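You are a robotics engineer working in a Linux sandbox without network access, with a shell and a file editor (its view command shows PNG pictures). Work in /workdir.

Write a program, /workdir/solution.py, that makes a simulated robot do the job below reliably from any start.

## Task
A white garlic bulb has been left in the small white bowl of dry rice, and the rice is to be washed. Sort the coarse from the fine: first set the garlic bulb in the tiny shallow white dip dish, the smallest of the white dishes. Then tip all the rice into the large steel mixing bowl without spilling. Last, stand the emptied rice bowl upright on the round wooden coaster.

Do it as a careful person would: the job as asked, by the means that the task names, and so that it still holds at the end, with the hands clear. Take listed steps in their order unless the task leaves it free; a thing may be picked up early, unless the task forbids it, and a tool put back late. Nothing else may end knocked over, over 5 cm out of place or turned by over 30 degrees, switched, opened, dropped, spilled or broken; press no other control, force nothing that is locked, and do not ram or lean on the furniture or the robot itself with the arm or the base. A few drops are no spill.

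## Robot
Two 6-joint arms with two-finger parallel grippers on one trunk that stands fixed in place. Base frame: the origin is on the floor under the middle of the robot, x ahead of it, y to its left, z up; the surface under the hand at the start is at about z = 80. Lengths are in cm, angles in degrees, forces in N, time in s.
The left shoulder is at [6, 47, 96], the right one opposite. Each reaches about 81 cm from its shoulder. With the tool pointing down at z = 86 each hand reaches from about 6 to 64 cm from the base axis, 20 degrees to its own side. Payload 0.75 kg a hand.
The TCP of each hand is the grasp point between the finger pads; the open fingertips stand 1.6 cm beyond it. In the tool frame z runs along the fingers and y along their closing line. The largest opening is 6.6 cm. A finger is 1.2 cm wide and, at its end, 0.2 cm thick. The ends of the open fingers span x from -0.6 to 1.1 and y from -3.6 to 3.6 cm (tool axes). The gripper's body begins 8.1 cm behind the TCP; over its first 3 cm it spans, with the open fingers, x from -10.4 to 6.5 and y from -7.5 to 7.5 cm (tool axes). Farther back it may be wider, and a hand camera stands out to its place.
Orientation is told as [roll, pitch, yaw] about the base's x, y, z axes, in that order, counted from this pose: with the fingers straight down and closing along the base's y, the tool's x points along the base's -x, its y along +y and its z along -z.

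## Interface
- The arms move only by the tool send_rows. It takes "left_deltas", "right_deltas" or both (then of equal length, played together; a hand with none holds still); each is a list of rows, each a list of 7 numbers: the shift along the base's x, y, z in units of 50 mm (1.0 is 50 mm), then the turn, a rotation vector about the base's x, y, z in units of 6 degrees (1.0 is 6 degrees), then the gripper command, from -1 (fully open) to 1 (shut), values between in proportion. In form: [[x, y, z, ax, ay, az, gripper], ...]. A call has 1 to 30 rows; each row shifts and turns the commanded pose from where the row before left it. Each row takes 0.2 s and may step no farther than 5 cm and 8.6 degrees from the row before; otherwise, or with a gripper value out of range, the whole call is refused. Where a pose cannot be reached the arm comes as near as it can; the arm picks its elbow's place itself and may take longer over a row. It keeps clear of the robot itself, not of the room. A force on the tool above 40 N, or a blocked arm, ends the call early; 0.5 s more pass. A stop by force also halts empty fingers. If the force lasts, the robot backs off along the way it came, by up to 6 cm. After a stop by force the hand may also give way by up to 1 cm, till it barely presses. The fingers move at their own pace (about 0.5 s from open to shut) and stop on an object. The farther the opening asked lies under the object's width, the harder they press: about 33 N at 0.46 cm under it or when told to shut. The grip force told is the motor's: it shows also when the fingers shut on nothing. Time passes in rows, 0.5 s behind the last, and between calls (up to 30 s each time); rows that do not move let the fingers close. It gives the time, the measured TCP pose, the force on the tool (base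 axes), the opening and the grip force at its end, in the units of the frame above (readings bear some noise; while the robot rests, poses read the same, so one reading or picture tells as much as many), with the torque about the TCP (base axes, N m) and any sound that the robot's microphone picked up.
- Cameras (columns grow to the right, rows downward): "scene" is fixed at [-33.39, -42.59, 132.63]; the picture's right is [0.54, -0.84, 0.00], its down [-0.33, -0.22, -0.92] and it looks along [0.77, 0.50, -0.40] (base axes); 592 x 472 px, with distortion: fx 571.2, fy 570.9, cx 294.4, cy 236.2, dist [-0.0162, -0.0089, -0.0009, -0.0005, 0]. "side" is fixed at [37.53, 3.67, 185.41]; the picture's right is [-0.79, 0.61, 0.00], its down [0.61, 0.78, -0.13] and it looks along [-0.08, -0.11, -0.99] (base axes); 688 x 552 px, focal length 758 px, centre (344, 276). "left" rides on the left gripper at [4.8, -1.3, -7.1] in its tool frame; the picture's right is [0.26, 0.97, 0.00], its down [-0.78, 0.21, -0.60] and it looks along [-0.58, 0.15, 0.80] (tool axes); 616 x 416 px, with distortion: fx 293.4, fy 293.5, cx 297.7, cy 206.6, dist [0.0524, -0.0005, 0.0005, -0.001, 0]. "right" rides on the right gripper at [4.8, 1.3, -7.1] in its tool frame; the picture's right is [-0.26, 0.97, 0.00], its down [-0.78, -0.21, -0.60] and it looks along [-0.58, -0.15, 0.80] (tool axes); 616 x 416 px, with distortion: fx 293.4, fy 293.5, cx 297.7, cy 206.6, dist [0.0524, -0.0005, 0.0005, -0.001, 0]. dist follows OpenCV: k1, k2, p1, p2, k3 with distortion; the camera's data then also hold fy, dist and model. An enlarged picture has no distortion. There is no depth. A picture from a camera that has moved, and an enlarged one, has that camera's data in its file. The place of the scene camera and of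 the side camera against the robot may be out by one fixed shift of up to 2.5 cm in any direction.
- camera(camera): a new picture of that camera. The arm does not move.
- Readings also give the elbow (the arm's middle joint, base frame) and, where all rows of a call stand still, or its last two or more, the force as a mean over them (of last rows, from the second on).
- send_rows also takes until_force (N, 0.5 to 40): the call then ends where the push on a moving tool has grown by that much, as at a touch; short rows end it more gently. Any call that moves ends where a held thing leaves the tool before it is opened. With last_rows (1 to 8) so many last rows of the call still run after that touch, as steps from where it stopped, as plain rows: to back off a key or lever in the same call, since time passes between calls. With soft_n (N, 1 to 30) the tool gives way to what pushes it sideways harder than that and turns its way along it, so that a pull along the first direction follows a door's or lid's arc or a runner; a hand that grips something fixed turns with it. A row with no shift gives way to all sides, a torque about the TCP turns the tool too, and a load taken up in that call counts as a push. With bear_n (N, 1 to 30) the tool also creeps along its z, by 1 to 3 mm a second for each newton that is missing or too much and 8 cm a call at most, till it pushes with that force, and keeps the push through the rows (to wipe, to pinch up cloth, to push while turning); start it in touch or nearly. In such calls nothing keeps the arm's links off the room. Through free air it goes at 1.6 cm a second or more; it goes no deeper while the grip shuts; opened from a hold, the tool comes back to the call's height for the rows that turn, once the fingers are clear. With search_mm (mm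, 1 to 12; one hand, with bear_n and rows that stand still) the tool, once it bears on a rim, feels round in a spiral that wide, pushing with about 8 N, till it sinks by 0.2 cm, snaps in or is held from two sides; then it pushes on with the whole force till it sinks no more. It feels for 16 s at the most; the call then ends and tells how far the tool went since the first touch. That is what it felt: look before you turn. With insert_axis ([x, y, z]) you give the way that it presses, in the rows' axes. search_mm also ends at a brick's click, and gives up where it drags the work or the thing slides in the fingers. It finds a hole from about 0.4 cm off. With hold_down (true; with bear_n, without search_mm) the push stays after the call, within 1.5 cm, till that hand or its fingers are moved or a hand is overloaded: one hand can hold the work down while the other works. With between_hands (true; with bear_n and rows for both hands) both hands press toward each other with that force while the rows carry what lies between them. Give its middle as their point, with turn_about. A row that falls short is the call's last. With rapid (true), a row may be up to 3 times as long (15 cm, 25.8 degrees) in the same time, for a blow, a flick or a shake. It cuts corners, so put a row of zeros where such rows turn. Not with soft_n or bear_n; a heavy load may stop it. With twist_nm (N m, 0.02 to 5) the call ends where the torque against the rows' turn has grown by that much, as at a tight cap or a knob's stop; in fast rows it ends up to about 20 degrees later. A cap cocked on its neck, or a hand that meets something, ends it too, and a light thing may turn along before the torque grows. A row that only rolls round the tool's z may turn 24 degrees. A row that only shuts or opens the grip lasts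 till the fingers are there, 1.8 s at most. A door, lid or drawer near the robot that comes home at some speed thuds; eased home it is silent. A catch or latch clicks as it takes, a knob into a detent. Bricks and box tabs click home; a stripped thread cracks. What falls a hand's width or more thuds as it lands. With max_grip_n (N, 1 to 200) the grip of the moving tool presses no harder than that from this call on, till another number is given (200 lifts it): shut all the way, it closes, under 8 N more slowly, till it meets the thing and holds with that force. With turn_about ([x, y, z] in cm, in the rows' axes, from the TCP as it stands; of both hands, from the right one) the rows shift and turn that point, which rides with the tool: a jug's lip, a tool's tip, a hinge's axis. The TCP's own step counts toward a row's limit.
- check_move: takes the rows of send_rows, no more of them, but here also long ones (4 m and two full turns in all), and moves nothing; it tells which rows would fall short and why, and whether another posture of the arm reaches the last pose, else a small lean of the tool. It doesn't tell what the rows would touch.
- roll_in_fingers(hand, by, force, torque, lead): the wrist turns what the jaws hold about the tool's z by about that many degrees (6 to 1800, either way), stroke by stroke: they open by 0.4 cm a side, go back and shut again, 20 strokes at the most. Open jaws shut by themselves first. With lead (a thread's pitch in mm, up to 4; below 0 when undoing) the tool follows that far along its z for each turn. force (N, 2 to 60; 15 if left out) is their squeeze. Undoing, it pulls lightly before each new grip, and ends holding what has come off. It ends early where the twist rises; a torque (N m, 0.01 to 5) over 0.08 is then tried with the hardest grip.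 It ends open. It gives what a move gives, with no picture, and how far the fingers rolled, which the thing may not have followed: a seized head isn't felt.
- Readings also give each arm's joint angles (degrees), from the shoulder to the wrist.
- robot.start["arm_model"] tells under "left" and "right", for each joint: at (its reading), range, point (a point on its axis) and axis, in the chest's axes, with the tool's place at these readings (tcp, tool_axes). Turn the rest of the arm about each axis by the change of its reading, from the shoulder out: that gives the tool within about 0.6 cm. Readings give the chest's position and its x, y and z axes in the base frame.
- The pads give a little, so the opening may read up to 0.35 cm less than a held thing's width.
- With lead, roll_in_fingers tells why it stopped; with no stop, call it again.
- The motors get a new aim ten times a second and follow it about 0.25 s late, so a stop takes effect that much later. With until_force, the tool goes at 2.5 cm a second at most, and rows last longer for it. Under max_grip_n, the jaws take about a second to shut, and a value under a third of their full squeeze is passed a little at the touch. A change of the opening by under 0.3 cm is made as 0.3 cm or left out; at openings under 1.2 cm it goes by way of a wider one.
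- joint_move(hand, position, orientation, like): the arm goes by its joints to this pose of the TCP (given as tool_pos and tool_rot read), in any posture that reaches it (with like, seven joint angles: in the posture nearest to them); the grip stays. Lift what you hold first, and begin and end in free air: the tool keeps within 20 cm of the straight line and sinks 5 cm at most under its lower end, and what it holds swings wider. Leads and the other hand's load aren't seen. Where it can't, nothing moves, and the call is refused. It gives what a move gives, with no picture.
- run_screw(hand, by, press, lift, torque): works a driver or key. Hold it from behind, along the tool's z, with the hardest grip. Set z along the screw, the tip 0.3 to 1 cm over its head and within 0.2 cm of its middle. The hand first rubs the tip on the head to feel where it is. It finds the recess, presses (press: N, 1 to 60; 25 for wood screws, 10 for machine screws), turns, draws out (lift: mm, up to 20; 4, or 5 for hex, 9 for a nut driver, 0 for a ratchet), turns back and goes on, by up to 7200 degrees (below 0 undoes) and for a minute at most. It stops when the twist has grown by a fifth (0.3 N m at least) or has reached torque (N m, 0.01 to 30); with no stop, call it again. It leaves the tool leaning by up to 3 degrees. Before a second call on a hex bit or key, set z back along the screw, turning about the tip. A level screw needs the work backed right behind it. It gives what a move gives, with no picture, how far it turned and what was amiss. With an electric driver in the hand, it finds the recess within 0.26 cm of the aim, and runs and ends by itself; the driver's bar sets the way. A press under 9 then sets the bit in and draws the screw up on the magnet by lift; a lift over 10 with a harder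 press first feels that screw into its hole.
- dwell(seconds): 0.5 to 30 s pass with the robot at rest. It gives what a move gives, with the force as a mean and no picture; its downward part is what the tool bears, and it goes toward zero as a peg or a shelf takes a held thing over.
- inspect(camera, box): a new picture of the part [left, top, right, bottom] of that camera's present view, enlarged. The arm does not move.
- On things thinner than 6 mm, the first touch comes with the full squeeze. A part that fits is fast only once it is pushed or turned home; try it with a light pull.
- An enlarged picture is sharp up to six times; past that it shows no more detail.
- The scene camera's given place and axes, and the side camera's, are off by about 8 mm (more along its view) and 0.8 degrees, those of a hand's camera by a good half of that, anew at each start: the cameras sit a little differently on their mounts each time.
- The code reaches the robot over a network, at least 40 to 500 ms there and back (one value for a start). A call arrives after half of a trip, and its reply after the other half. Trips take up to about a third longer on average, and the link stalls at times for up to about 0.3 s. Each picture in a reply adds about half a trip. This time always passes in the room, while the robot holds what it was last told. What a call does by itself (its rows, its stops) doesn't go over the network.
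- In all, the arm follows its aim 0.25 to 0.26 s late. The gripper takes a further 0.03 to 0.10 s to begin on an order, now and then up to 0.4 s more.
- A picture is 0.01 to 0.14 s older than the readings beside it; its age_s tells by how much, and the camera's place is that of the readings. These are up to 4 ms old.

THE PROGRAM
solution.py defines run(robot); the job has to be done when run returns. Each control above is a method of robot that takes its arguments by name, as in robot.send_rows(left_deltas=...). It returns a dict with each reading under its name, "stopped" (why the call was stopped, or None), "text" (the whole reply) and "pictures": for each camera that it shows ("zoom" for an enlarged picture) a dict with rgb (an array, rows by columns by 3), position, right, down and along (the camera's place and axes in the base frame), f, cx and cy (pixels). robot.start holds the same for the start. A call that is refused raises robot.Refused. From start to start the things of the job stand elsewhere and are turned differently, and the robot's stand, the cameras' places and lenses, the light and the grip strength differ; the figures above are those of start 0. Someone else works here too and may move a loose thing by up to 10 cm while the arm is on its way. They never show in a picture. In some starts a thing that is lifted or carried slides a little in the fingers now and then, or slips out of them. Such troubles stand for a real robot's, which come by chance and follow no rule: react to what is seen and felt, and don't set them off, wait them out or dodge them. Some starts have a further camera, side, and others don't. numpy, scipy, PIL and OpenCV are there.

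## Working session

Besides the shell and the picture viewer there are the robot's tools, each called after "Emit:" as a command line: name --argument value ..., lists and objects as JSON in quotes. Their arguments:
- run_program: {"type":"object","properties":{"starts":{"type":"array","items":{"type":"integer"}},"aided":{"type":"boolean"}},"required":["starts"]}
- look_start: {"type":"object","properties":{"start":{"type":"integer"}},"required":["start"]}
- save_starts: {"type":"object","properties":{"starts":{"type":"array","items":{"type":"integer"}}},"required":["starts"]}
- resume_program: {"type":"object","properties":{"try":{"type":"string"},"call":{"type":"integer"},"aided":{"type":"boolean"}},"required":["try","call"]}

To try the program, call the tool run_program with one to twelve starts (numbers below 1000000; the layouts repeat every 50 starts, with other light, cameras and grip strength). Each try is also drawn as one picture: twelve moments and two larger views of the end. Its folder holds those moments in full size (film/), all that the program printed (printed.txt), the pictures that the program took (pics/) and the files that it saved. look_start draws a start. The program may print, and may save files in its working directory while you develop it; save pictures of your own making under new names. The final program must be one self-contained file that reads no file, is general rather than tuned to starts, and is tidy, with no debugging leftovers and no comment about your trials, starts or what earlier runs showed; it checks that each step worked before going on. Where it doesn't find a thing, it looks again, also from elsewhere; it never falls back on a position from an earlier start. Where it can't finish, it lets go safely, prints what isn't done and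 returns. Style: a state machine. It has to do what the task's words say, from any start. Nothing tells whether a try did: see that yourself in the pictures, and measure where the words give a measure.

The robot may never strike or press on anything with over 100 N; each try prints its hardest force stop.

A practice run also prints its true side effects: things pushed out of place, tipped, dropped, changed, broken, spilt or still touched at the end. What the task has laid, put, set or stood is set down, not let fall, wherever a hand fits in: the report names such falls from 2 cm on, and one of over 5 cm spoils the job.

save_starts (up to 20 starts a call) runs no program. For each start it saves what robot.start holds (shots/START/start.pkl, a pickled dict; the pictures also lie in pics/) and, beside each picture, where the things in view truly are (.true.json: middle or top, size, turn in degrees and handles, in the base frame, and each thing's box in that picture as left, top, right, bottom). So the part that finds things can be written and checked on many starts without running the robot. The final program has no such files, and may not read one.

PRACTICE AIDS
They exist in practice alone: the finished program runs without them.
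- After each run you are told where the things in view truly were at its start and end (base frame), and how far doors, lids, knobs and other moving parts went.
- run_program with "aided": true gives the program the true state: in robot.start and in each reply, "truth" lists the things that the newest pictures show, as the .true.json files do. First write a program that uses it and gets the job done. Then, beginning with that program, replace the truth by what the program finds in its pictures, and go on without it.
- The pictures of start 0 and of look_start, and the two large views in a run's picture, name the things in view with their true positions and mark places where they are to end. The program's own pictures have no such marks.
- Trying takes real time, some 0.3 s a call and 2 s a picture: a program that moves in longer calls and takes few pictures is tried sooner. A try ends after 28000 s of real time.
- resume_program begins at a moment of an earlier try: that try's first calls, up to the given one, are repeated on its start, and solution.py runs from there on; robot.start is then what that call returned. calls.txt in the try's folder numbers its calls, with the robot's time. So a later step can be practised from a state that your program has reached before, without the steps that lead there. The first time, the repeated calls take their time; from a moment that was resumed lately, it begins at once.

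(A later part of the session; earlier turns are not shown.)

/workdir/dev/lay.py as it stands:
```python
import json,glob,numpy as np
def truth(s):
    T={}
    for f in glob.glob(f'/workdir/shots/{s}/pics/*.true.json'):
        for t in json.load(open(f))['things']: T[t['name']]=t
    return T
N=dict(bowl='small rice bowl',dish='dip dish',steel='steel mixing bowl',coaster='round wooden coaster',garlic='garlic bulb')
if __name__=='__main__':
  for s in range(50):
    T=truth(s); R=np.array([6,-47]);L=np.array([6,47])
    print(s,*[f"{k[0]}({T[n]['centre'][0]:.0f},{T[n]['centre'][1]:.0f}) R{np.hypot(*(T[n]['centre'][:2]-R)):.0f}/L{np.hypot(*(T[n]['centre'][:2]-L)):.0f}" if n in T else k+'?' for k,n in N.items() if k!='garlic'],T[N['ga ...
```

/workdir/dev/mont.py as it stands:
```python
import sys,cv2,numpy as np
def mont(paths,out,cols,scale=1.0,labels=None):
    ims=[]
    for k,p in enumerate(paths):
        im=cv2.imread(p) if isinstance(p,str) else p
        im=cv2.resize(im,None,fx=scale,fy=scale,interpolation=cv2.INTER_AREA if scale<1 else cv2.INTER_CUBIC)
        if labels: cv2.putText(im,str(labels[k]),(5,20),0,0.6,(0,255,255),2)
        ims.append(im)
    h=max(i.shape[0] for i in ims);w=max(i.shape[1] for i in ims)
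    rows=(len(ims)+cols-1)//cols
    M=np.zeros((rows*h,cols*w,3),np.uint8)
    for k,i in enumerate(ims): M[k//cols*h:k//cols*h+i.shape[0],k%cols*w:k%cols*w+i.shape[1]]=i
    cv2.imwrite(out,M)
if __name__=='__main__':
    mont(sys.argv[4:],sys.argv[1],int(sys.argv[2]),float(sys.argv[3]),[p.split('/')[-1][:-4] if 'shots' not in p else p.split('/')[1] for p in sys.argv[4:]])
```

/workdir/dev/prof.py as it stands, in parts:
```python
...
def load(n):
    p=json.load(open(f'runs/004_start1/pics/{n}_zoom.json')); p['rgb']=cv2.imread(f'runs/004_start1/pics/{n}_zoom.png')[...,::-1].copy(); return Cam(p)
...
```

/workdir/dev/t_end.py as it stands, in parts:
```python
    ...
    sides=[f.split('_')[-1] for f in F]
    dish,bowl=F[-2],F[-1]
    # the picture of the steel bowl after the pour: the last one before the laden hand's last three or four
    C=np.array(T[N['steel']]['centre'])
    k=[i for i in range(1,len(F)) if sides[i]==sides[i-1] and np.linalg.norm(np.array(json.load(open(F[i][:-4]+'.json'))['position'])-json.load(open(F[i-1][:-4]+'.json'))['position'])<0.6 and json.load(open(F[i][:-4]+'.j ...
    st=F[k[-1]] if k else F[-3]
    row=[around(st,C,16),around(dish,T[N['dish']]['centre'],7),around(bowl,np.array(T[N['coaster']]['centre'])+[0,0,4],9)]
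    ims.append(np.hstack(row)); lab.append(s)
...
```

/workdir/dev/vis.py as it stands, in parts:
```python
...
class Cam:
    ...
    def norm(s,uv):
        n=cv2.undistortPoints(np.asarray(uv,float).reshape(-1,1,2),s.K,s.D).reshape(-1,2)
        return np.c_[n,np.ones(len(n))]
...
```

View /tmp/m.png

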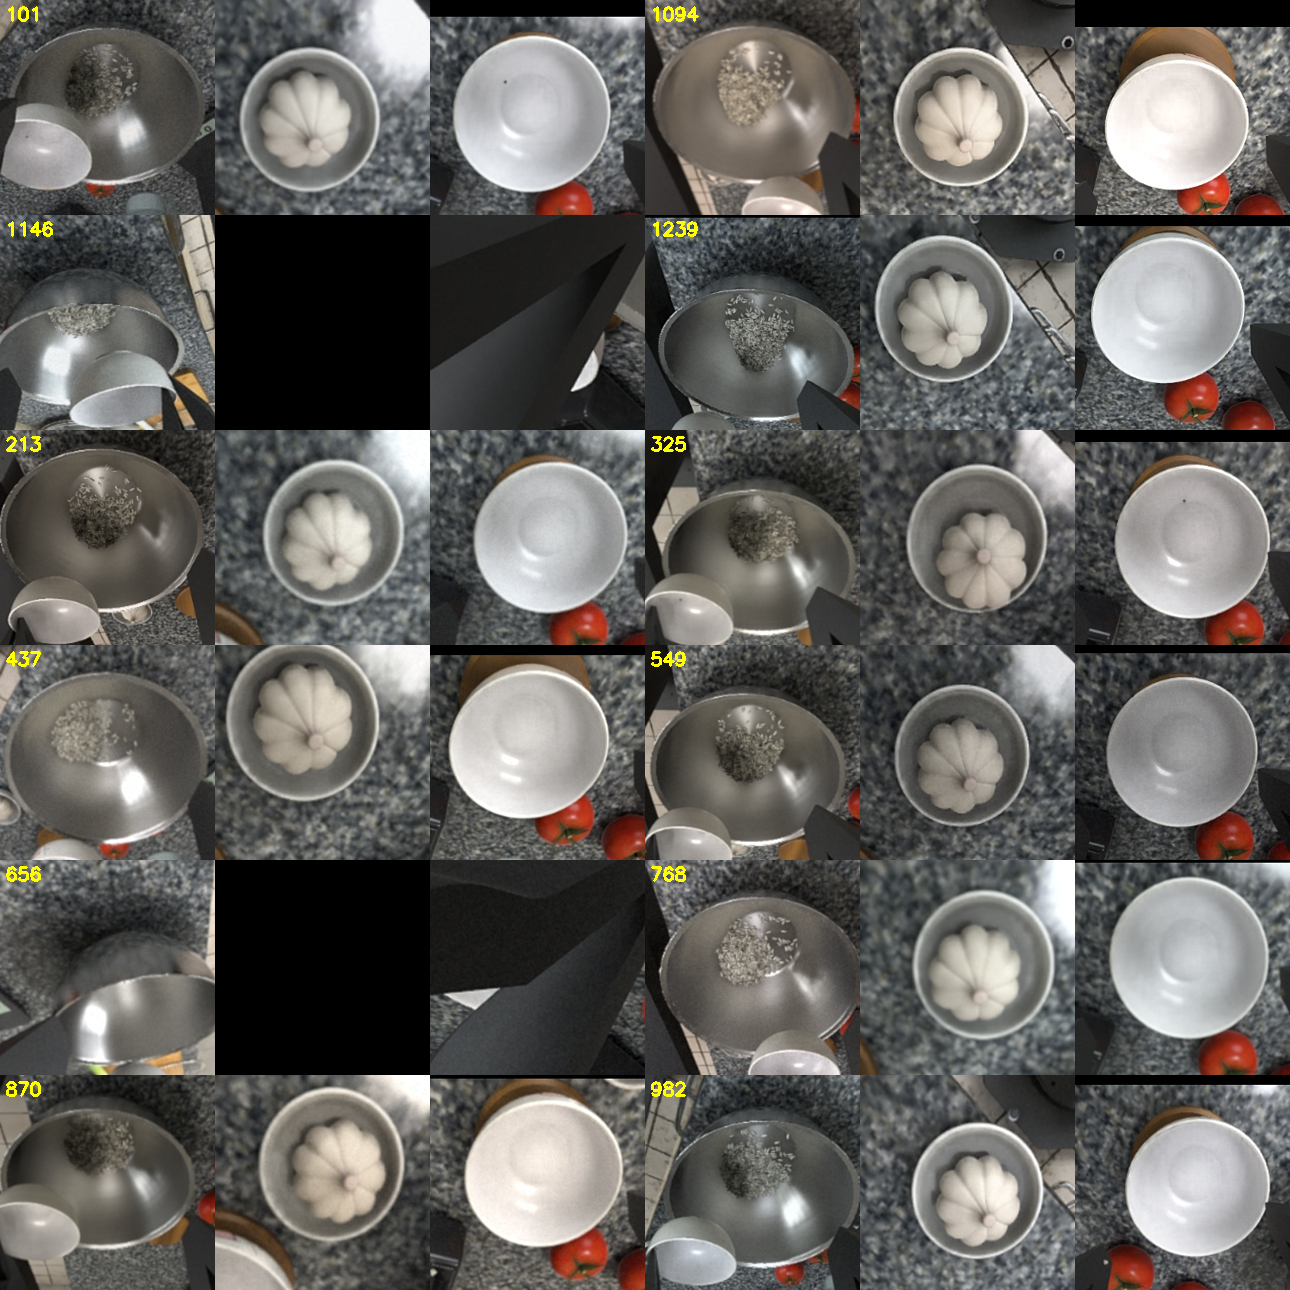

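```bash
cd /workdir/dev; python3 - <<'E'
import glob,cv2,numpy as np
from mont import mont
ims=[];lab=[]
for s in (656,1146):
    for f in sorted(glob.glob(f'../runs/023_start{s}/pics/*.png'))[-3:]: ims.append(cv2.resize(cv2.imread(f),None,fx=.7,fy=.7,interpolation=cv2.INTER_AREA)); lab.append(f'{s} '+f.split('/')[-1])
for s in (101,325):
    f=sorted(glob.glob(f'../runs/023_start{s}/pics/*.png'))[-1]; im=cv2.imread(f)
    ims.append(cv2.resize(im[20:165,190:405],None,fx=2,fy=2,interpolation=cv2.INTER_CUBIC)); lab.append(s)
mont(ims,'/tmp/m.png',3,1.0,lab)
E
```

```text
(no output)
```

View /tmp/m.png

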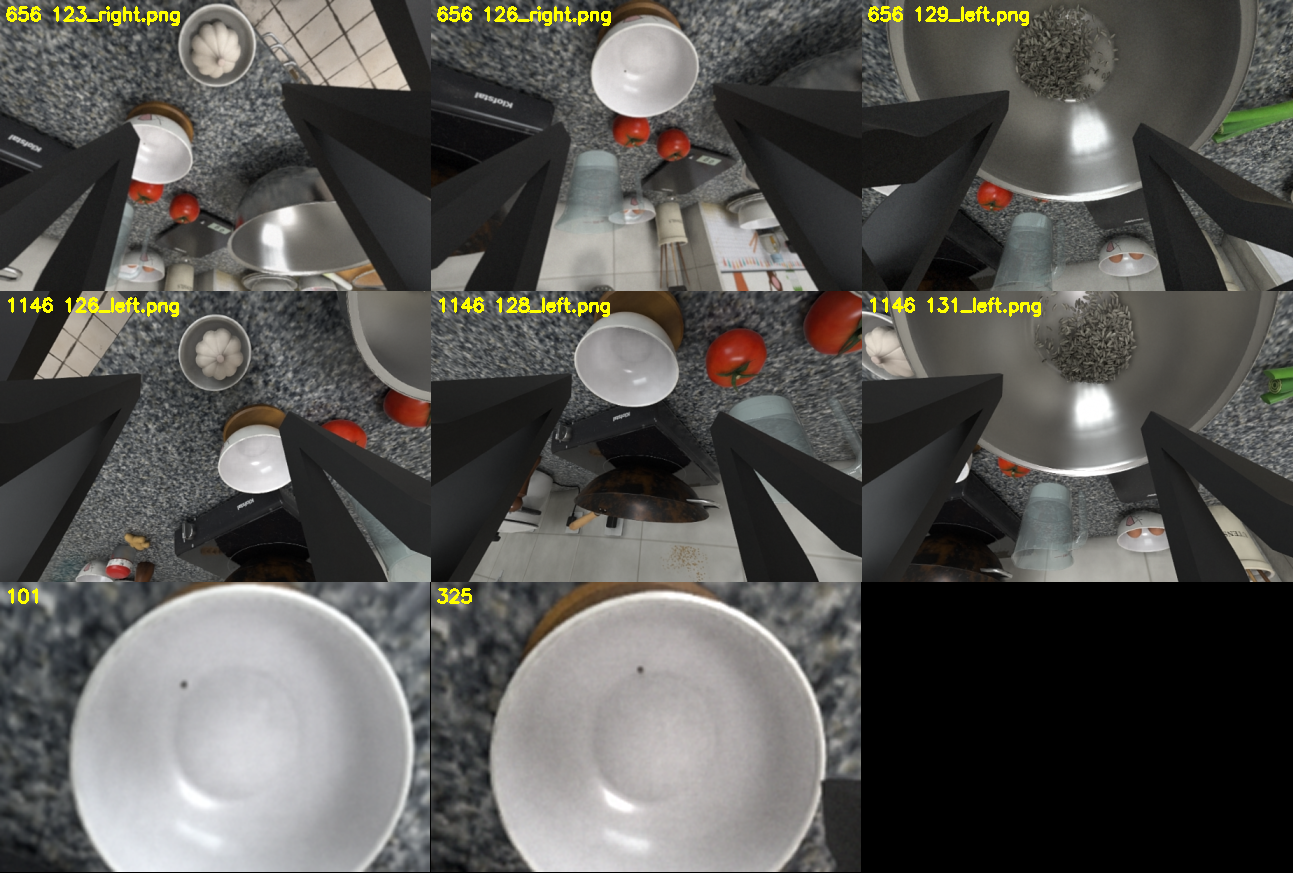

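Emit:
run_program --starts '[2045,3100,4102,5307,6414,7516,8622,9727,10829,11936,13040,14155]'

```text
start 2045: the program ran to its end; ended at 324 s after 122 calls; force stops 0; side effects: none; picture: runs/024_start2045/film.png
truly, at the start (base frame, cm): garlic bulb middle [45.0, -7.0, 83.3], turned -90.0 degrees; dip dish middle [35.0, 11.4, 81.5], turned -84.0 degrees; small rice bowl middle [45.0, -7.0, 82.8], turned -90.0 degrees; steel mixing bowl middle [39.8, 32.3, 86.2], turned 91.0 degrees; round wooden coaster middle [52.0, 5.0, 80.7], turned -90.0 degrees; dial middle [60.0, -46.0, 84.8], turned to 0.0 degrees (shut 0.0, open 355.0)
truly, at the end (base frame, cm): garlic bulb middle [35.4, 11.6, 83.4], turned -86.0 degrees; dip dish middle [35.0, 11.4, 81.5], turned -84.0 degrees; small rice bowl middle [52.1, 4.8, 84.2], turned -91.0 degrees; steel mixing bowl middle [39.8, 32.3, 86.2], turned 91.0 degrees; round wooden coaster middle [52.0, 5.0, 80.7], turned -90.0 degrees
truly, parts that move: dial turns from 0 (shut) to 355 (open) degrees: 0 at the start, 0 to 0 on the way, 0 at the end; induction plate heat dial turns from 210 (shut) to 0 (open) degrees: 210 at the start, 210 to 210 on the way, 210 at the end; kitchen scale tare button slides from 0 (shut) to 2 (open) mm: -0 at the start, -0 to -0 on the way, -0 at the end; top drawer slides from 0 (shut) to 475 (open) mm: 0 at the start, 0 to 0 on the way, 0 at the end; second drawer slides from 0 (shut) to 475 (open) mm: 0 at the start, 0 to 0 on the way, 0 at the end; left pan cupboard door turns from 0 (shut) to 108 (open) degrees: 0 at the start, 0 to 0 on the way, 0 at the end
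take_garlic: the right arm fell short: stopped in row 6 (right hand): the held thing left the tool; the commanded pose is now the measured one
Done.

start 3100: the program ran to its end; ended at 228 s after 97 calls; force stops 0; side effects: none; picture: runs/024_start3100/film.png
truly, at the start (base frame, cm): garlic bulb middle [40.0, -27.0, 83.3], turned -90.0 degrees; dip dish middle [29.6, -12.3, 81.5], turned -157.0 degrees; small rice bowl middle [40.0, -27.0, 82.8], turned -90.0 degrees; steel mixing bowl middle [38.0, 11.0, 86.2], turned -90.0 degrees; round wooden coaster middle [47.0, -15.0, 80.7], turned -90.0 degrees; scrap of leek skin middle [24.0, 57.3, 80.1], turned -85.0 degrees; bamboo chopping board middle [40.4, 59.5, 80.9], turned -90.0 degrees; leek middle [51.1, 53.6, 82.9], turned -90.0 degrees
truly, at the end (base frame, cm): garlic bulb middle [29.6, -12.4, 83.4], turned -95.0 degrees; dip dish middle [29.6, -12.3, 81.5], turned -157.0 degrees; small rice bowl middle [47.7, -13.9, 84.2], turned -79.0 degrees; steel mixing bowl middle [38.0, 11.0, 86.2], turned -90.0 degrees; round wooden coaster middle [47.1, -14.9, 80.7], turned -90.0 degrees; bamboo chopping board middle [40.4, 59.5, 80.9], turned -90.0 degrees; leek middle [51.1, 53.6, 82.9], turned -90.0 degrees; induction plate heat dial middle [56.3, -41.0, 83.7], turned to 210.0 degrees (shut 210.0, open 0.0); dial middle [55.0, -66.0, 84.8], turned to 0.0 degrees (shut 0.0, open 355.0); ginger root middle [53.5, -58.0, 81.1], turned -10.0 degrees; glass wok lid middle [34.8, 78.0, 83.9], turned -90.0 degrees
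truly, parts that move: induction plate heat dial turns from 210 (shut) to 0 (open) degrees: 210 at the start, 210 to 210 on the way, 210 at the end; kitchen scale tare button slides from 0 (shut) to 2 (open) mm: -0 at the start, -0 to -0 on the way, -0 at the end; dial turns from 0 (shut) to 355 (open) degrees: 0 at the start, 0 to 0 on the way, 0 at the end; top drawer slides from 0 (shut) to 475 (open) mm: 0 at the start, 0 to 0 on the way, 0 at the end; second drawer slides from 0 (shut) to 475 (open) mm: 0 at the start, 0 to 0 on the way, 0 at the end
Done.

start 4102: the program ran to its end; ended at 216 s after 95 calls; force stops 0; side effects: none; picture: runs/024_start4102/film.png
truly, at the start (base frame, cm): garlic bulb middle [40.0, -22.0, 83.3], turned -90.0 degrees; dip dish middle [31.9, -9.3, 81.5], turned -169.0 degrees; small rice bowl middle [40.0, -22.0, 82.8], turned -90.0 degrees; steel mixing bowl middle [33.7, 17.0, 86.2], turned 174.0 degrees; round wooden coaster middle [47.0, -10.0, 80.7], turned -90.0 degrees; scrap of leek skin middle [24.0, 62.3, 80.1], turned -85.0 degrees; leek middle [51.1, 58.6, 82.9], turned -90.0 degrees; bamboo chopping board middle [40.4, 64.5, 80.9], turned -90.0 degrees
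truly, at the end (base frame, cm): garlic bulb middle [32.3, -8.9, 83.4], turned -105.0 degrees; dip dish middle [31.9, -9.3, 81.5], turned -169.0 degrees; small rice bowl middle [46.8, -9.4, 84.2], turned -84.0 degrees; steel mixing bowl middle [33.7, 17.0, 86.2], turned 174.0 degrees; round wooden coaster middle [47.0, -10.0, 80.7], turned -90.0 degrees; bamboo chopping board middle [40.4, 64.5, 80.9], turned -90.0 degrees; leek middle [51.1, 58.6, 82.9], turned -90.0 degrees; dial middle [55.0, -61.0, 84.8], turned to 0.0 degrees (shut 0.0, open 355.0); ginger root middle [53.5, -53.0, 81.1], turned -10.0 degrees; pepper mill's head middle [65.0, -65.0, 94.7], turned to 0.0 degrees (shut 0.0, open 360.0); kitchen timer middle [55.0, -61.0, 81.7], turned -100.0 degrees
truly, parts that move: induction plate heat dial turns from 210 (shut) to 0 (open) degrees: 210 at the start, 210 to 210 on the way, 210 at the end; pepper mill's head turns from 0 (shut) to 360 (open) degrees: 0 at the start, 0 to 0 on the way, 0 at the end; kitchen scale tare button slides from 0 (shut) to 2 (open) mm: -0 at the start, -0 to -0 on the way, -0 at the end; top drawer slides from 0 (shut) to 475 (open) mm: 0 at the start, 0 to 0 on the way, 0 at the end; dial turns from 0 (shut) to 355 (open) degrees: 0 at the start, 0 to 0 on the way, 0 at the end
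Done.

start 5307: the program ran to its end; ended at 209 s after 95 calls; force stops 0; side effects: none; picture: runs/024_start5307/film.png
truly, at the start (base frame, cm): garlic bulb middle [45.0, -22.0, 83.3], turned -90.0 degrees; dip dish middle [36.3, -6.1, 81.5], turned 18.0 degrees; small rice bowl middle [45.0, -22.0, 82.8], turned -90.0 degrees; steel mixing bowl middle [43.0, 16.0, 86.2], turned -90.0 degrees; round wooden coaster middle [52.0, -10.0, 80.7], turned -90.0 degrees; scrap of leek skin middle [29.0, 62.3, 80.1], turned -85.0 degrees; bamboo chopping board middle [45.4, 64.5, 80.9], turned -90.0 degrees; leek middle [56.1, 58.6, 82.9], turned -90.0 degrees
truly, at the end (base frame, cm): garlic bulb middle [36.7, -6.4, 83.4], turned -133.0 degrees; dip dish middle [36.3, -6.1, 81.5], turned 18.0 degrees; small rice bowl middle [51.8, -9.9, 84.2], turned -75.0 degrees; steel mixing bowl middle [43.0, 16.0, 86.2], turned -90.0 degrees; round wooden coaster middle [52.0, -10.0, 80.7], turned -90.0 degrees; bamboo chopping board middle [45.4, 64.5, 80.9], turned -90.0 degrees; leek middle [56.1, 58.6, 82.9], turned -90.0 degrees
truly, parts that move: induction plate heat dial turns from 210 (shut) to 0 (open) degrees: 210 at the start, 210 to 210 on the way, 210 at the end; top drawer slides from 0 (shut) to 475 (open) mm: 0 at the start, 0 to 0 on the way, 0 at the end; kitchen scale tare button slides from 0 (shut) to 2 (open) mm: -0 at the start, -0 to -0 on the way, -0 at the end; left pan cupboard door turns from 0 (shut) to 108 (open) degrees: 0 at the start, 0 to 0 on the way, 0 at the end; second drawer slides from 0 (shut) to 475 (open) mm: 0 at the start, 0 to 0 on the way, 0 at the end; dial turns from 0 (shut) to 355 (open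) degrees: 0 at the start, 0 to 0 on the way, 0 at the end
Done.

start 6414: the program ran to its end; ended at 222 s after 95 calls; force stops 0; side effects: none; picture: runs/024_start6414/film.png
truly, at the start (base frame, cm): garlic bulb middle [40.0, -22.0, 83.3], turned -90.0 degrees; dip dish middle [33.5, -5.8, 81.5], turned 42.0 degrees; small rice bowl middle [40.0, -22.0, 82.8], turned -90.0 degrees; steel mixing bowl middle [36.4, 21.0, 86.2], turned -89.0 degrees; round wooden coaster middle [47.0, -10.0, 80.7], turned -90.0 degrees; scrap of leek skin middle [24.0, 62.3, 80.1], turned -85.0 degrees; leek middle [51.1, 58.6, 82.9], turned -90.0 degrees; bamboo chopping board middle [40.4, 64.5, 80.9], turned -90.0 degrees
truly, at the end (base frame, cm): garlic bulb middle [34.0, -5.4, 83.5], turned -59.0 degrees; dip dish middle [33.5, -5.8, 81.5], turned 42.0 degrees; small rice bowl middle [47.2, -9.6, 84.2], turned -81.0 degrees; steel mixing bowl middle [36.4, 21.0, 86.2], turned -89.0 degrees; round wooden coaster middle [47.0, -10.0, 80.7], turned -90.0 degrees; bamboo chopping board middle [40.4, 64.5, 80.9], turned -90.0 degrees; leek middle [51.1, 58.6, 82.9], turned -90.0 degrees; dial middle [55.0, -61.0, 84.8], turned to 0.0 degrees (shut 0.0, open 355.0); ginger root middle [53.5, -53.0, 81.1], turned -10.0 degrees; pepper mill's head middle [65.0, -65.0, 94.7], turned to 0.0 degrees (shut 0.0, open 360.0); kitchen timer middle [55.0, -61.0, 81.7], turned -100.0 degrees; induction plate heat dial middle [56.4, -36.0, 83.7], turned to 210.0 degrees (shut 210.0, open 0.0)
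truly, parts that move: induction plate heat dial turns from 210 (shut) to 0 (open) degrees: 210 at the start, 210 to 210 on the way, 210 at the end; pepper mill's head turns from 0 (shut) to 360 (open) degrees: 0 at the start, 0 to 0 on the way, 0 at the end; kitchen scale tare button slides from 0 (shut) to 2 (open) mm: -0 at the start, -0 to -0 on the way, -0 at the end; top drawer slides from 0 (shut) to 475 (open) mm: 0 at the start, 0 to 0 on the way, 0 at the end; second drawer slides from 0 (shut) to 475 (open) mm: 0 at the start, 0 to 0 on the way, 0 at the end; dial turns from 0 (shut) to 355 (open) degrees: 0 at the start, 0 to 0 on the way, 0 at the end
Done.

start 7516: the program ran to its end; ended at 235 s after 96 calls; force stops 0; side effects: none; picture: runs/024_start7516/film.png
truly, at the start (base frame, cm): garlic bulb middle [40.0, -27.0, 83.3], turned -90.0 degrees; dip dish middle [27.1, -10.3, 81.5], turned -101.0 degrees; small rice bowl middle [40.0, -27.0, 82.8], turned -90.0 degrees; steel mixing bowl middle [33.8, 10.9, 86.2], turned -85.0 degrees; round wooden coaster middle [47.0, -15.0, 80.7], turned -90.0 degrees; bamboo chopping board middle [40.4, 59.5, 80.9], turned -90.0 degrees; leek middle [51.1, 53.6, 82.9], turned -90.0 degrees; induction plate heat dial middle [56.3, -41.0, 83.7], turned to 210.0 degrees (shut 210.0, open 0.0)
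truly, at the end (base frame, cm): garlic bulb middle [27.0, -10.9, 83.4], turned 172.0 degrees; dip dish middle [27.0, -10.4, 81.5], turned -101.0 degrees; small rice bowl middle [46.6, -15.2, 84.2], turned -82.0 degrees; steel mixing bowl middle [33.8, 10.9, 86.2], turned -85.0 degrees; round wooden coaster middle [47.0, -15.0, 80.7], turned -90.0 degrees; bamboo chopping board middle [40.4, 59.5, 80.9], turned -90.0 degrees; leek middle [51.1, 53.6, 82.9], turned -90.0 degrees; induction plate heat dial middle [56.3, -41.0, 83.7], turned to 210.0 degrees (shut 210.0, open 0.0); dial middle [55.0, -66.0, 84.8], turned to 0.0 degrees (shut 0.0, open 355.0); glass wok lid middle [34.8, 78.0, 83.9], turned -90.0 degrees; ginger root middle [53.5, -58.0, 81.1], turned -10.0 degrees
truly, parts that move: induction plate heat dial turns from 210 (shut) to 0 (open) degrees: 210 at the start, 210 to 210 on the way, 210 at the end; kitchen scale tare button slides from 0 (shut) to 2 (open) mm: -0 at the start, -0 to -0 on the way, -0 at the end; top drawer slides from 0 (shut) to 475 (open) mm: 0 at the start, 0 to 0 on the way, 0 at the end; dial turns from 0 (shut) to 355 (open) degrees: 0 at the start, 0 to 0 on the way, 0 at the end
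Done.

start 8622: the program ran to its end; ended at 216 s after 94 calls; force stops 0; side effects: none; picture: runs/024_start8622/film.png
truly, at the start (base frame, cm): garlic bulb middle [40.0, -22.0, 83.3], turned -90.0 degrees; dip dish middle [29.0, -4.9, 81.5], turned 12.0 degrees; small rice bowl middle [40.0, -22.0, 82.8], turned -90.0 degrees; steel mixing bowl middle [38.0, 16.0, 86.2], turned -90.0 degrees; round wooden coaster middle [47.0, -10.0, 80.7], turned -90.0 degrees; scrap of leek skin middle [24.0, 62.3, 80.1], turned -85.0 degrees; leek middle [51.1, 58.6, 82.9], turned -90.0 degrees; bamboo chopping board middle [40.4, 64.5, 80.9], turned -90.0 degrees
truly, at the end (base frame, cm): garlic bulb middle [29.4, -5.4, 83.4], turned -141.0 degrees; dip dish middle [29.0, -5.2, 81.5], turned 12.0 degrees; small rice bowl middle [47.1, -9.7, 84.2], turned -83.0 degrees; steel mixing bowl middle [38.0, 16.0, 86.2], turned -90.0 degrees; round wooden coaster middle [47.0, -10.0, 80.7], turned -90.0 degrees; bamboo chopping board middle [40.4, 64.5, 80.9], turned -90.0 degrees; leek middle [51.1, 58.6, 82.9], turned -90.0 degrees; dial middle [55.0, -61.0, 84.8], turned to 0.0 degrees (shut 0.0, open 355.0); ginger root middle [53.5, -53.0, 81.1], turned -10.0 degrees; pepper mill's head middle [65.0, -65.0, 94.7], turned to 0.0 degrees (shut 0.0, open 360.0); kitchen timer middle [55.0, -61.0, 81.7], turned -100.0 degrees; induction plate heat dial middle [56.4, -36.0, 83.7], turned to 210.0 degrees (shut 210.0, open 0.0)
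truly, parts that move: induction plate heat dial turns from 210 (shut) to 0 (open) degrees: 210 at the start, 210 to 210 on the way, 210 at the end; pepper mill's head turns from 0 (shut) to 360 (open) degrees: 0 at the start, 0 to 0 on the way, 0 at the end; kitchen scale tare button slides from 0 (shut) to 2 (open) mm: -0 at the start, -0 to -0 on the way, -0 at the end; top drawer slides from 0 (shut) to 475 (open) mm: 0 at the start, 0 to 0 on the way, 0 at the end; second drawer slides from 0 (shut) to 475 (open) mm: 0 at the start, 0 to 0 on the way, 0 at the end; dial turns from 0 (shut) to 355 (open) degrees: 0 at the start, 0 to 0 on the way, 0 at the end
Done.

start 9727: the program ran to its end; ended at 205 s after 94 calls; force stops 0; side effects: none; picture: runs/024_start9727/film.png
truly, at the start (base frame, cm): garlic bulb middle [45.0, -22.0, 83.3], turned -90.0 degrees; dip dish middle [38.1, -8.1, 81.5], turned -173.0 degrees; small rice bowl middle [45.0, -22.0, 82.8], turned -90.0 degrees; steel mixing bowl middle [43.0, 16.0, 86.2], turned -90.0 degrees; round wooden coaster middle [52.0, -10.0, 80.7], turned -90.0 degrees; scrap of leek skin middle [29.0, 62.3, 80.1], turned -85.0 degrees; bamboo chopping board middle [45.4, 64.5, 80.9], turned -90.0 degrees; leek middle [56.1, 58.6, 82.9], turned -90.0 degrees
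truly, at the end (base frame, cm): garlic bulb middle [38.1, -8.0, 83.4], turned -76.0 degrees; dip dish middle [38.1, -8.1, 81.5], turned -173.0 degrees; small rice bowl middle [52.1, -10.1, 84.2], turned -75.0 degrees; steel mixing bowl middle [43.0, 16.0, 86.2], turned -90.0 degrees; round wooden coaster middle [52.0, -10.0, 80.7], turned -90.0 degrees; bamboo chopping board middle [45.4, 64.5, 80.9], turned -90.0 degrees; leek middle [56.1, 58.6, 82.9], turned -90.0 degrees
truly, parts that move: induction plate heat dial turns from 210 (shut) to 0 (open) degrees: 210 at the start, 210 to 210 on the way, 210 at the end; kitchen scale tare button slides from 0 (shut) to 2 (open) mm: -0 at the start, -0 to -0 on the way, -0 at the end; top drawer slides from 0 (shut) to 475 (open) mm: 0 at the start, 0 to 0 on the way, 0 at the end; dial turns from 0 (shut) to 355 (open) degrees: 0 at the start, 0 to 0 on the way, 0 at the end; second drawer slides from 0 (shut) to 475 (open) mm: 0 at the start, 0 to 0 on the way, 0 at the end
Done.

start 10829: the program ran to its end; ended at 221 s after 95 calls; force stops 0; side effects: none; picture: runs/024_start10829/film.png
truly, at the start (base frame, cm): garlic bulb middle [40.0, -22.0, 83.3], turned -90.0 degrees; dip dish middle [28.1, 0.2, 81.5], turned -152.0 degrees; small rice bowl middle [40.0, -22.0, 82.8], turned -90.0 degrees; steel mixing bowl middle [33.0, 21.4, 86.2], turned -93.0 degrees; round wooden coaster middle [47.0, -10.0, 80.7], turned -90.0 degrees; scrap of leek skin middle [24.0, 62.3, 80.1], turned -85.0 degrees; leek middle [51.1, 58.6, 82.9], turned -90.0 degrees; bamboo chopping board middle [40.4, 64.5, 80.9], turned -90.0 degrees
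truly, at the end (base frame, cm): garlic bulb middle [28.4, 0.6, 83.4], turned -60.0 degrees; dip dish middle [28.1, 0.2, 81.5], turned -152.0 degrees; small rice bowl middle [47.7, -9.7, 84.2], turned -74.0 degrees; steel mixing bowl middle [33.0, 21.4, 86.2], turned -93.0 degrees; round wooden coaster middle [47.0, -10.0, 80.7], turned -90.0 degrees; bamboo chopping board middle [40.4, 64.5, 80.9], turned -90.0 degrees; leek middle [51.1, 58.6, 82.9], turned -90.0 degrees; dial middle [55.0, -61.0, 84.8], turned to 0.0 degrees (shut 0.0, open 355.0); ginger root middle [53.5, -53.0, 81.1], turned -10.0 degrees; pepper mill's head middle [65.0, -65.0, 94.7], turned to 0.0 degrees (shut 0.0, open 360.0); kitchen timer middle [55.0, -61.0, 81.7], turned -100.0 degrees
truly, parts that move: induction plate heat dial turns from 210 (shut) to 0 (open) degrees: 210 at the start, 210 to 210 on the way, 210 at the end; pepper mill's head turns from 0 (shut) to 360 (open) degrees: 0 at the start, 0 to 0 on the way, 0 at the end; kitchen scale tare button slides from 0 (shut) to 2 (open) mm: -0 at the start, -0 to -0 on the way, -0 at the end; top drawer slides from 0 (shut) to 475 (open) mm: 0 at the start, 0 to 0 on the way, 0 at the end; second drawer slides from 0 (shut) to 475 (open) mm: 0 at the start, 0 to 0 on the way, 0 at the end; dial turns from 0 (shut) to 355 (open) degrees: 0 at the start, 0 to 0 on the way, 0 at the end; left pan cupboard door turns from 0 (shut) to 108 (open) degrees: 0 at the start, 0 to 0 on the way, 0 at the end
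Done.

start 11936: the program ran to its end; ended at 254 s after 124 calls; force stops 0; side effects: none; picture: runs/024_start11936/film.png
truly, at the start (base frame, cm): garlic bulb middle [40.0, -27.0, 83.3], turned -90.0 degrees; dip dish middle [28.6, -12.2, 81.5], turned 28.0 degrees; small rice bowl middle [40.0, -27.0, 82.8], turned -90.0 degrees; steel mixing bowl middle [34.1, 9.0, 86.2], turned -85.0 degrees; round wooden coaster middle [47.0, -15.0, 80.7], turned -90.0 degrees; scrap of leek skin middle [24.0, 57.3, 80.1], turned -85.0 degrees; bamboo chopping board middle [40.4, 59.5, 80.9], turned -90.0 degrees; leek middle [51.1, 53.6, 82.9], turned -90.0 degrees; induction plate heat dial middle [56.3, -41.0, 83.7], turned to 210.0 degrees (shut 210.0, open 0.0)
truly, at the end (base frame, cm): garlic bulb middle [29.3, -12.0, 83.4], turned -57.0 degrees; dip dish middle [28.6, -12.2, 81.5], turned 28.0 degrees; small rice bowl middle [47.0, -14.5, 84.2], turned -43.0 degrees; steel mixing bowl middle [34.1, 9.0, 86.2], turned -85.0 degrees; round wooden coaster middle [47.0, -15.0, 80.7], turned -90.0 degrees; bamboo chopping board middle [40.4, 59.5, 80.9], turned -90.0 degrees; leek middle [51.1, 53.6, 82.9], turned -90.0 degrees; glass wok lid middle [34.8, 78.0, 83.9], turned -90.0 degrees; induction plate heat dial middle [56.3, -41.0, 83.7], turned to 210.0 degrees (shut 210.0, open 0.0); dial middle [55.0, -66.0, 84.8], turned to 0.0 degrees (shut 0.0, open 355.0); ginger root middle [53.5, -58.0, 81.1], turned -10.0 degrees
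truly, parts that move: induction plate heat dial turns from 210 (shut) to 0 (open) degrees: 210 at the start, 210 to 210 on the way, 210 at the end; kitchen scale tare button slides from 0 (shut) to 2 (open) mm: -0 at the start, -0 to -0 on the way, -0 at the end; top drawer slides from 0 (shut) to 475 (open) mm: 0 at the start, 0 to 0 on the way, 0 at the end; dial turns from 0 (shut) to 355 (open) degrees: 0 at the start, 0 to 0 on the way, 0 at the end
The rice bowl has slid in the fingers; taking it anew.
Done.

start 13040: the program ran to its end; ended at 222 s after 95 calls; force stops 0; side effects: none; picture: runs/024_start13040/film.png
truly, at the start (base frame, cm): garlic bulb middle [40.0, -22.0, 83.3], turned -90.0 degrees; dip dish middle [29.9, -5.8, 81.5], turned 115.0 degrees; small rice bowl middle [40.0, -22.0, 82.8], turned -90.0 degrees; steel mixing bowl middle [38.0, 16.0, 86.2], turned -90.0 degrees; round wooden coaster middle [47.0, -10.0, 80.7], turned -90.0 degrees; leek middle [51.1, 58.6, 82.9], turned -90.0 degrees; bamboo chopping board middle [40.4, 64.5, 80.9], turned -90.0 degrees
truly, at the end (base frame, cm): garlic bulb middle [29.8, -6.0, 83.4], turned -142.0 degrees; dip dish middle [29.9, -5.8, 81.5], turned 115.0 degrees; small rice bowl middle [46.4, -9.9, 84.2], turned -79.0 degrees; steel mixing bowl middle [38.0, 16.0, 86.2], turned -90.0 degrees; round wooden coaster middle [47.0, -10.0, 80.7], turned -90.0 degrees; bamboo chopping board middle [40.4, 64.5, 80.9], turned -90.0 degrees; leek middle [51.1, 58.6, 82.9], turned -90.0 degrees; dial middle [55.0, -61.0, 84.8], turned to 0.0 degrees (shut 0.0, open 355.0); ginger root middle [53.5, -53.0, 81.1], turned -10.0 degrees; pepper mill's head middle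 [65.0, -65.0, 94.7], turned to 0.0 degrees (shut 0.0, open 360.0); kitchen timer middle [55.0, -61.0, 81.7], turned -100.0 degrees
truly, parts that move: induction plate heat dial turns from 210 (shut) to 0 (open) degrees: 210 at the start, 210 to 210 on the way, 210 at the end; dial turns from 0 (shut) to 355 (open) degrees: 0 at the start, 0 to 0 on the way, 0 at the end; pepper mill's head turns from 0 (shut) to 360 (open) degrees: 0 at the start, 0 to 0 on the way, 0 at the end; kitchen scale tare button slides from 0 (shut) to 2 (open) mm: -0 at the start, -0 to -0 on the way, -0 at the end; top drawer slides from 0 (shut) to 475 (open) mm: 0 at the start, 0 to 0 on the way, 0 at the end; left pan cupboard door turns from 0 (shut) to 108 (open) degrees: 0 at the start, 0 to 0 on the way, 0 at the end; second drawer slides from 0 (shut) to 475 (open) mm: 0 at the start, 0 to 0 on the way, 0 at the end
Done.

start 14155: the program ran to its end; ended at 222 s after 96 calls; force stops 0; side effects: none; picture: runs/024_start14155/film.png
truly, at the start (base frame, cm): garlic bulb middle [40.0, -17.0, 83.3], turned -90.0 degrees; dip dish middle [35.4, -4.3, 81.5], turned -94.0 degrees; small rice bowl middle [40.0, -17.0, 82.8], turned -90.0 degrees; steel mixing bowl middle [34.1, 18.2, 86.2], turned 176.0 degrees; round wooden coaster middle [47.0, -5.0, 80.7], turned -90.0 degrees; tomato middle [55.2, 3.8, 82.6]; tomato middle [55.6, 13.7, 82.6]
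truly, at the end (base frame, cm): garlic bulb middle [35.4, -4.9, 83.4], turned 171.0 degrees; dip dish middle [35.4, -4.3, 81.5], turned -94.0 degrees; small rice bowl middle [46.7, -4.4, 84.2], turned -73.0 degrees; steel mixing bowl middle [34.1, 18.2, 86.2], turned 176.0 degrees; round wooden coaster middle [47.0, -5.0, 80.7], turned -90.0 degrees; dial middle [55.0, -56.0, 84.8], turned to 0.0 degrees (shut 0.0, open 355.0); leek middle [51.1, 63.6, 82.9], turned -90.0 degrees; bamboo chopping board middle [40.4, 69.5, 80.9], turned -90.0 degrees; pepper mill's head middle [65.0, -60.0, 94.7], turned to 0.0 degrees (shut 0.0, open 360.0); ginger root middle [53.5, -48.0, 81.1], turned -10.0 degrees; kitchen timer middle [55.0, -56.0, 81.7], turned -100.0 degrees
truly, parts that move: induction plate heat dial turns from 210 (shut) to 0 (open) degrees: 210 at the start, 210 to 210 on the way, 210 at the end; dial turns from 0 (shut) to 355 (open) degrees: 0 at the start, 0 to 0 on the way, 0 at the end; pepper mill's head turns from 0 (shut) to 360 (open) degrees: 0 at the start, 0 to 0 on the way, 0 at the end; kitchen scale tare button slides from 0 (shut) to 2 (open) mm: -0 at the start, -0 to -0 on the way, -0 at the end
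Done.
```

```bash
cd /workdir/dev; python3 - <<'E'
s=open('t_end.py').read()
s=s.replace("    dish,bowl=F[-2],F[-1]\n","    eye=lambda f:np.array(json.load(open(f[:-4]+'.json'))['position'])\n    near=lambda n:min(F[-4:],key=lambda f:np.linalg.norm(eye(f)[:2]-T[N[n]]['centre'][:2])+100*(eye(f)[2]<103))\n    dish,bowl=near('dish'),near('coaster')\n")
s=s.replace("    st=F[k[-1]] if k else F[-3]\n","    st=F[-1] if F[-1]!=bowl else F[k[-1]] if k else F[-3]\n")
open('t_end.py','w').write(s)
E
python3 t_end.py ../runs/024_start*
```

```text
(no output)
```

View /tmp/m.png

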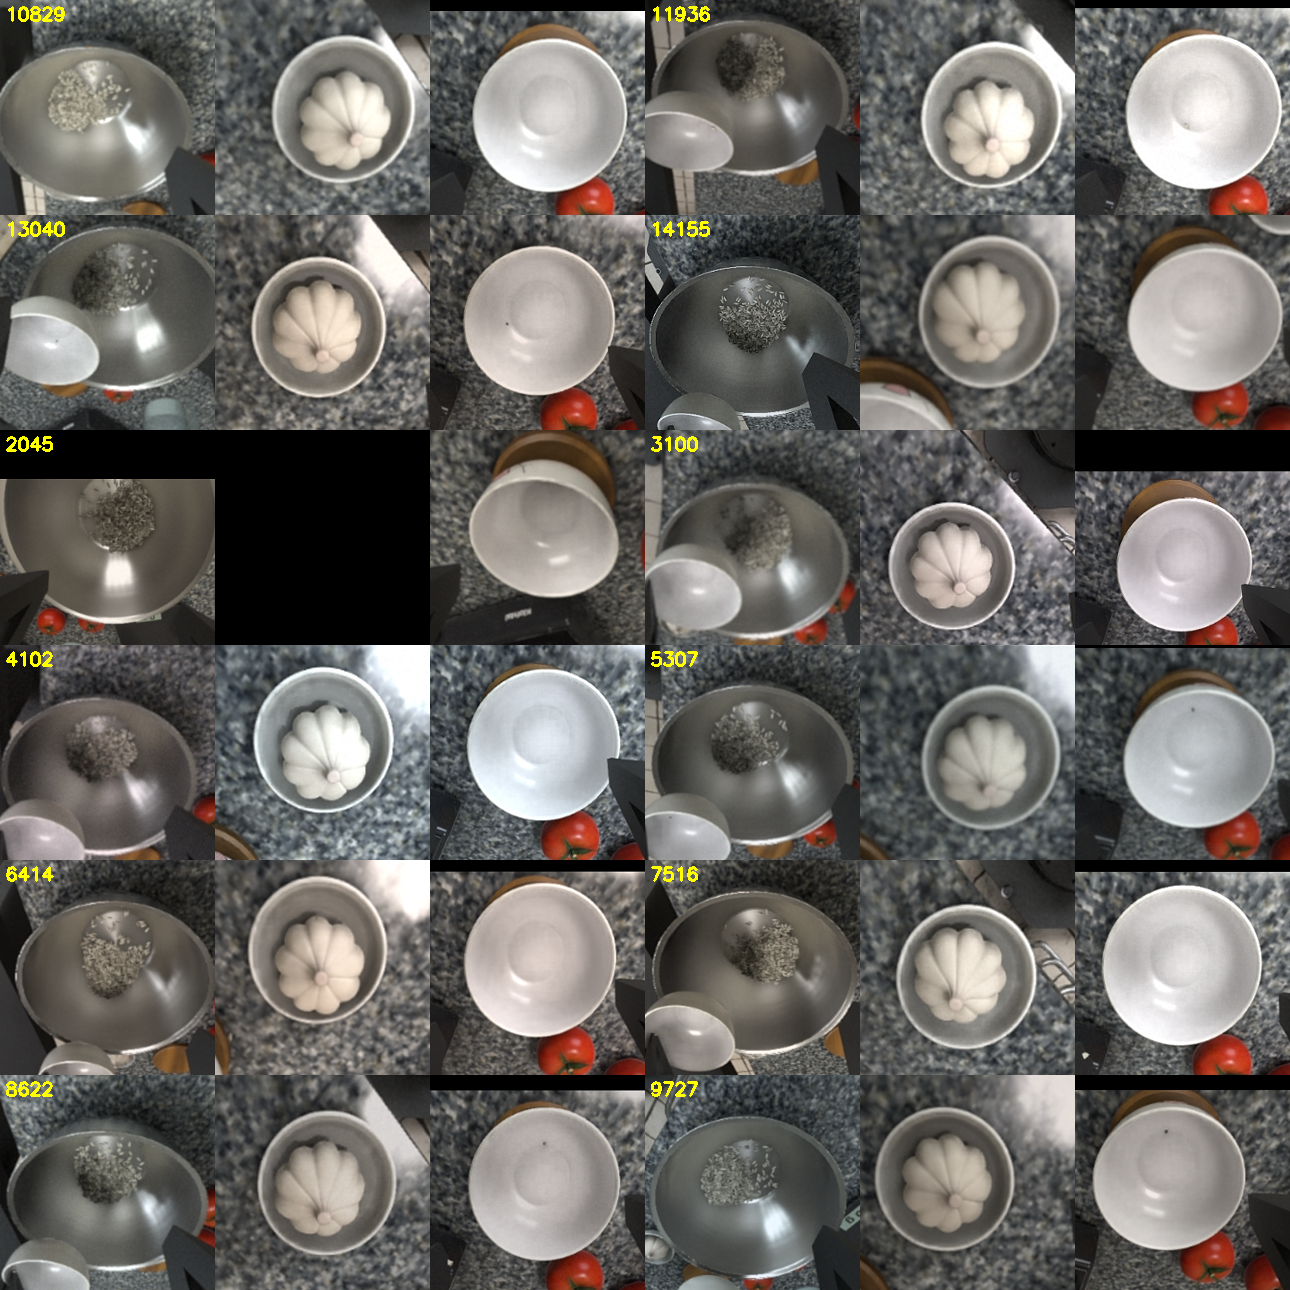

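View /workdir/runs/024_start2045/film.png

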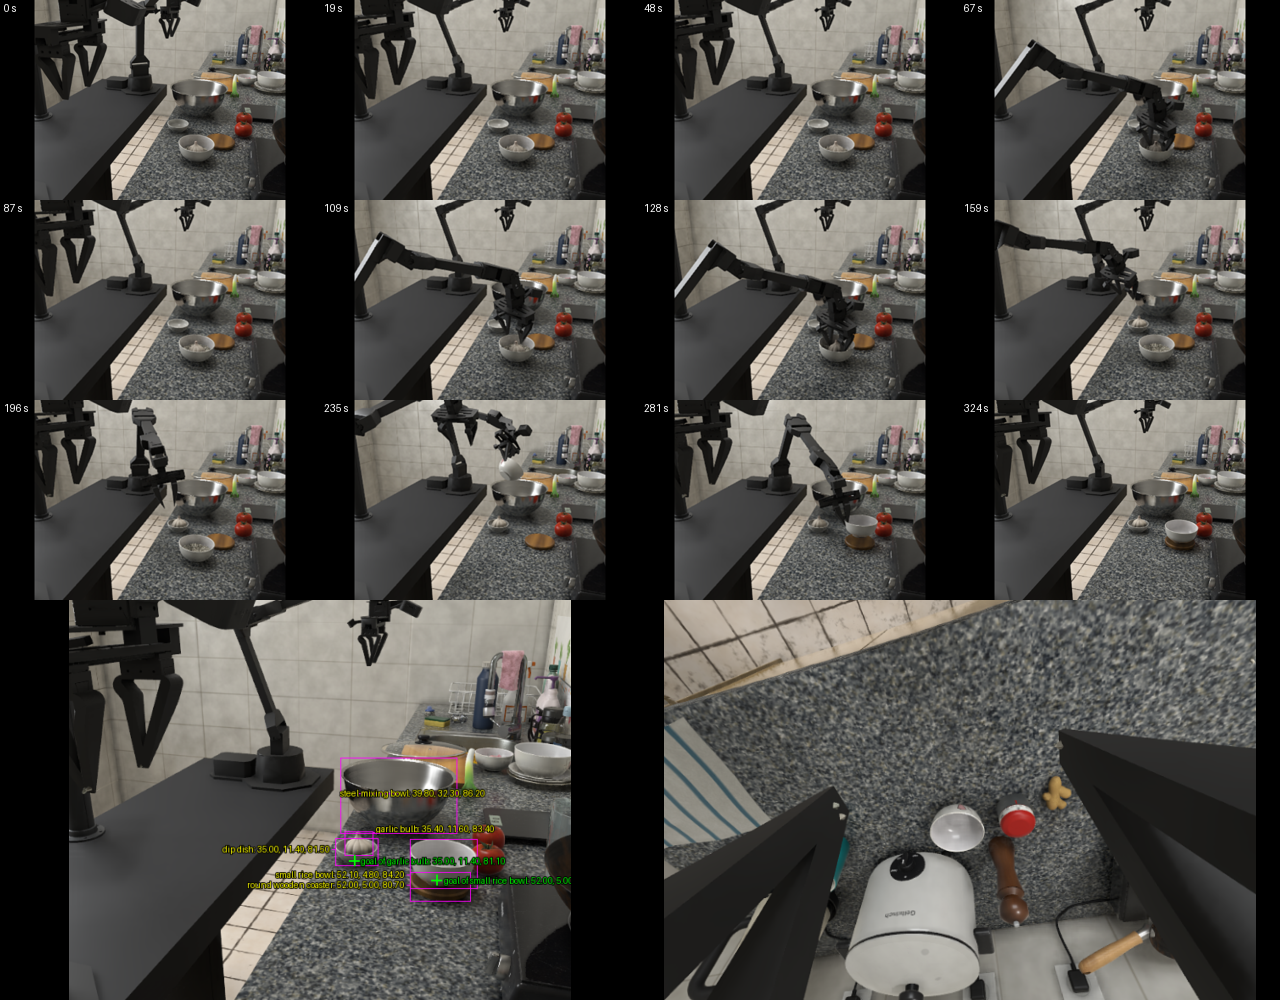

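```bash
cd /workdir/dev; python3 - <<'E'
import glob,cv2
from mont import mont
ims=[];lab=[]
for s in (2045,7516):
    F=sorted(glob.glob(f'../runs/024_start{s}/pics/*right.png'))
    for f in (F[0],F[-1]):
        ims.append(cv2.imread(f)[70:250,120:480]); lab.append(f'{s} '+f.split('/')[-1])
mont(ims,'/tmp/m.png',2,1.6,lab)
E
cd ..; cmp solution.py runs/024_start2045/solution.py && cmp solution.py runs/023_start101/solution.py && echo same
```

```text
same
```

View /tmp/m.png

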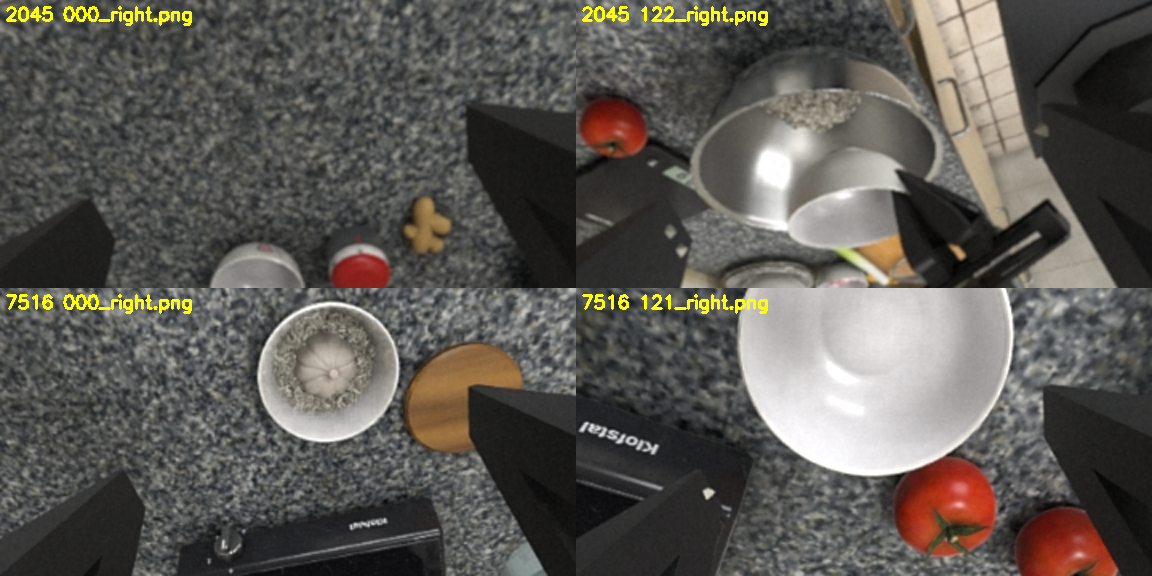

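```bash
cd /workdir/dev; python3 - <<'E'
import glob,cv2,numpy as np
from mont import mont
ims=[];lab=[]
for d in sorted(glob.glob('../runs/02[34]_start*')):
    r=cv2.imread(sorted(glob.glob(d+'/pics/*right.png'))[-1]); l=cv2.imread(sorted(glob.glob(d+'/pics/*left.png'))[-1])
    row=[r[170:250,140:220],r[105:185,385:465],l[105:185,135:215],l[170:250,375:455]]
    ims.append(np.hstack(row)); lab.append(d.split('start')[1])
mont(ims,'/tmp/m.png',3,1.3,lab)
E
```

```text
(no output)
```

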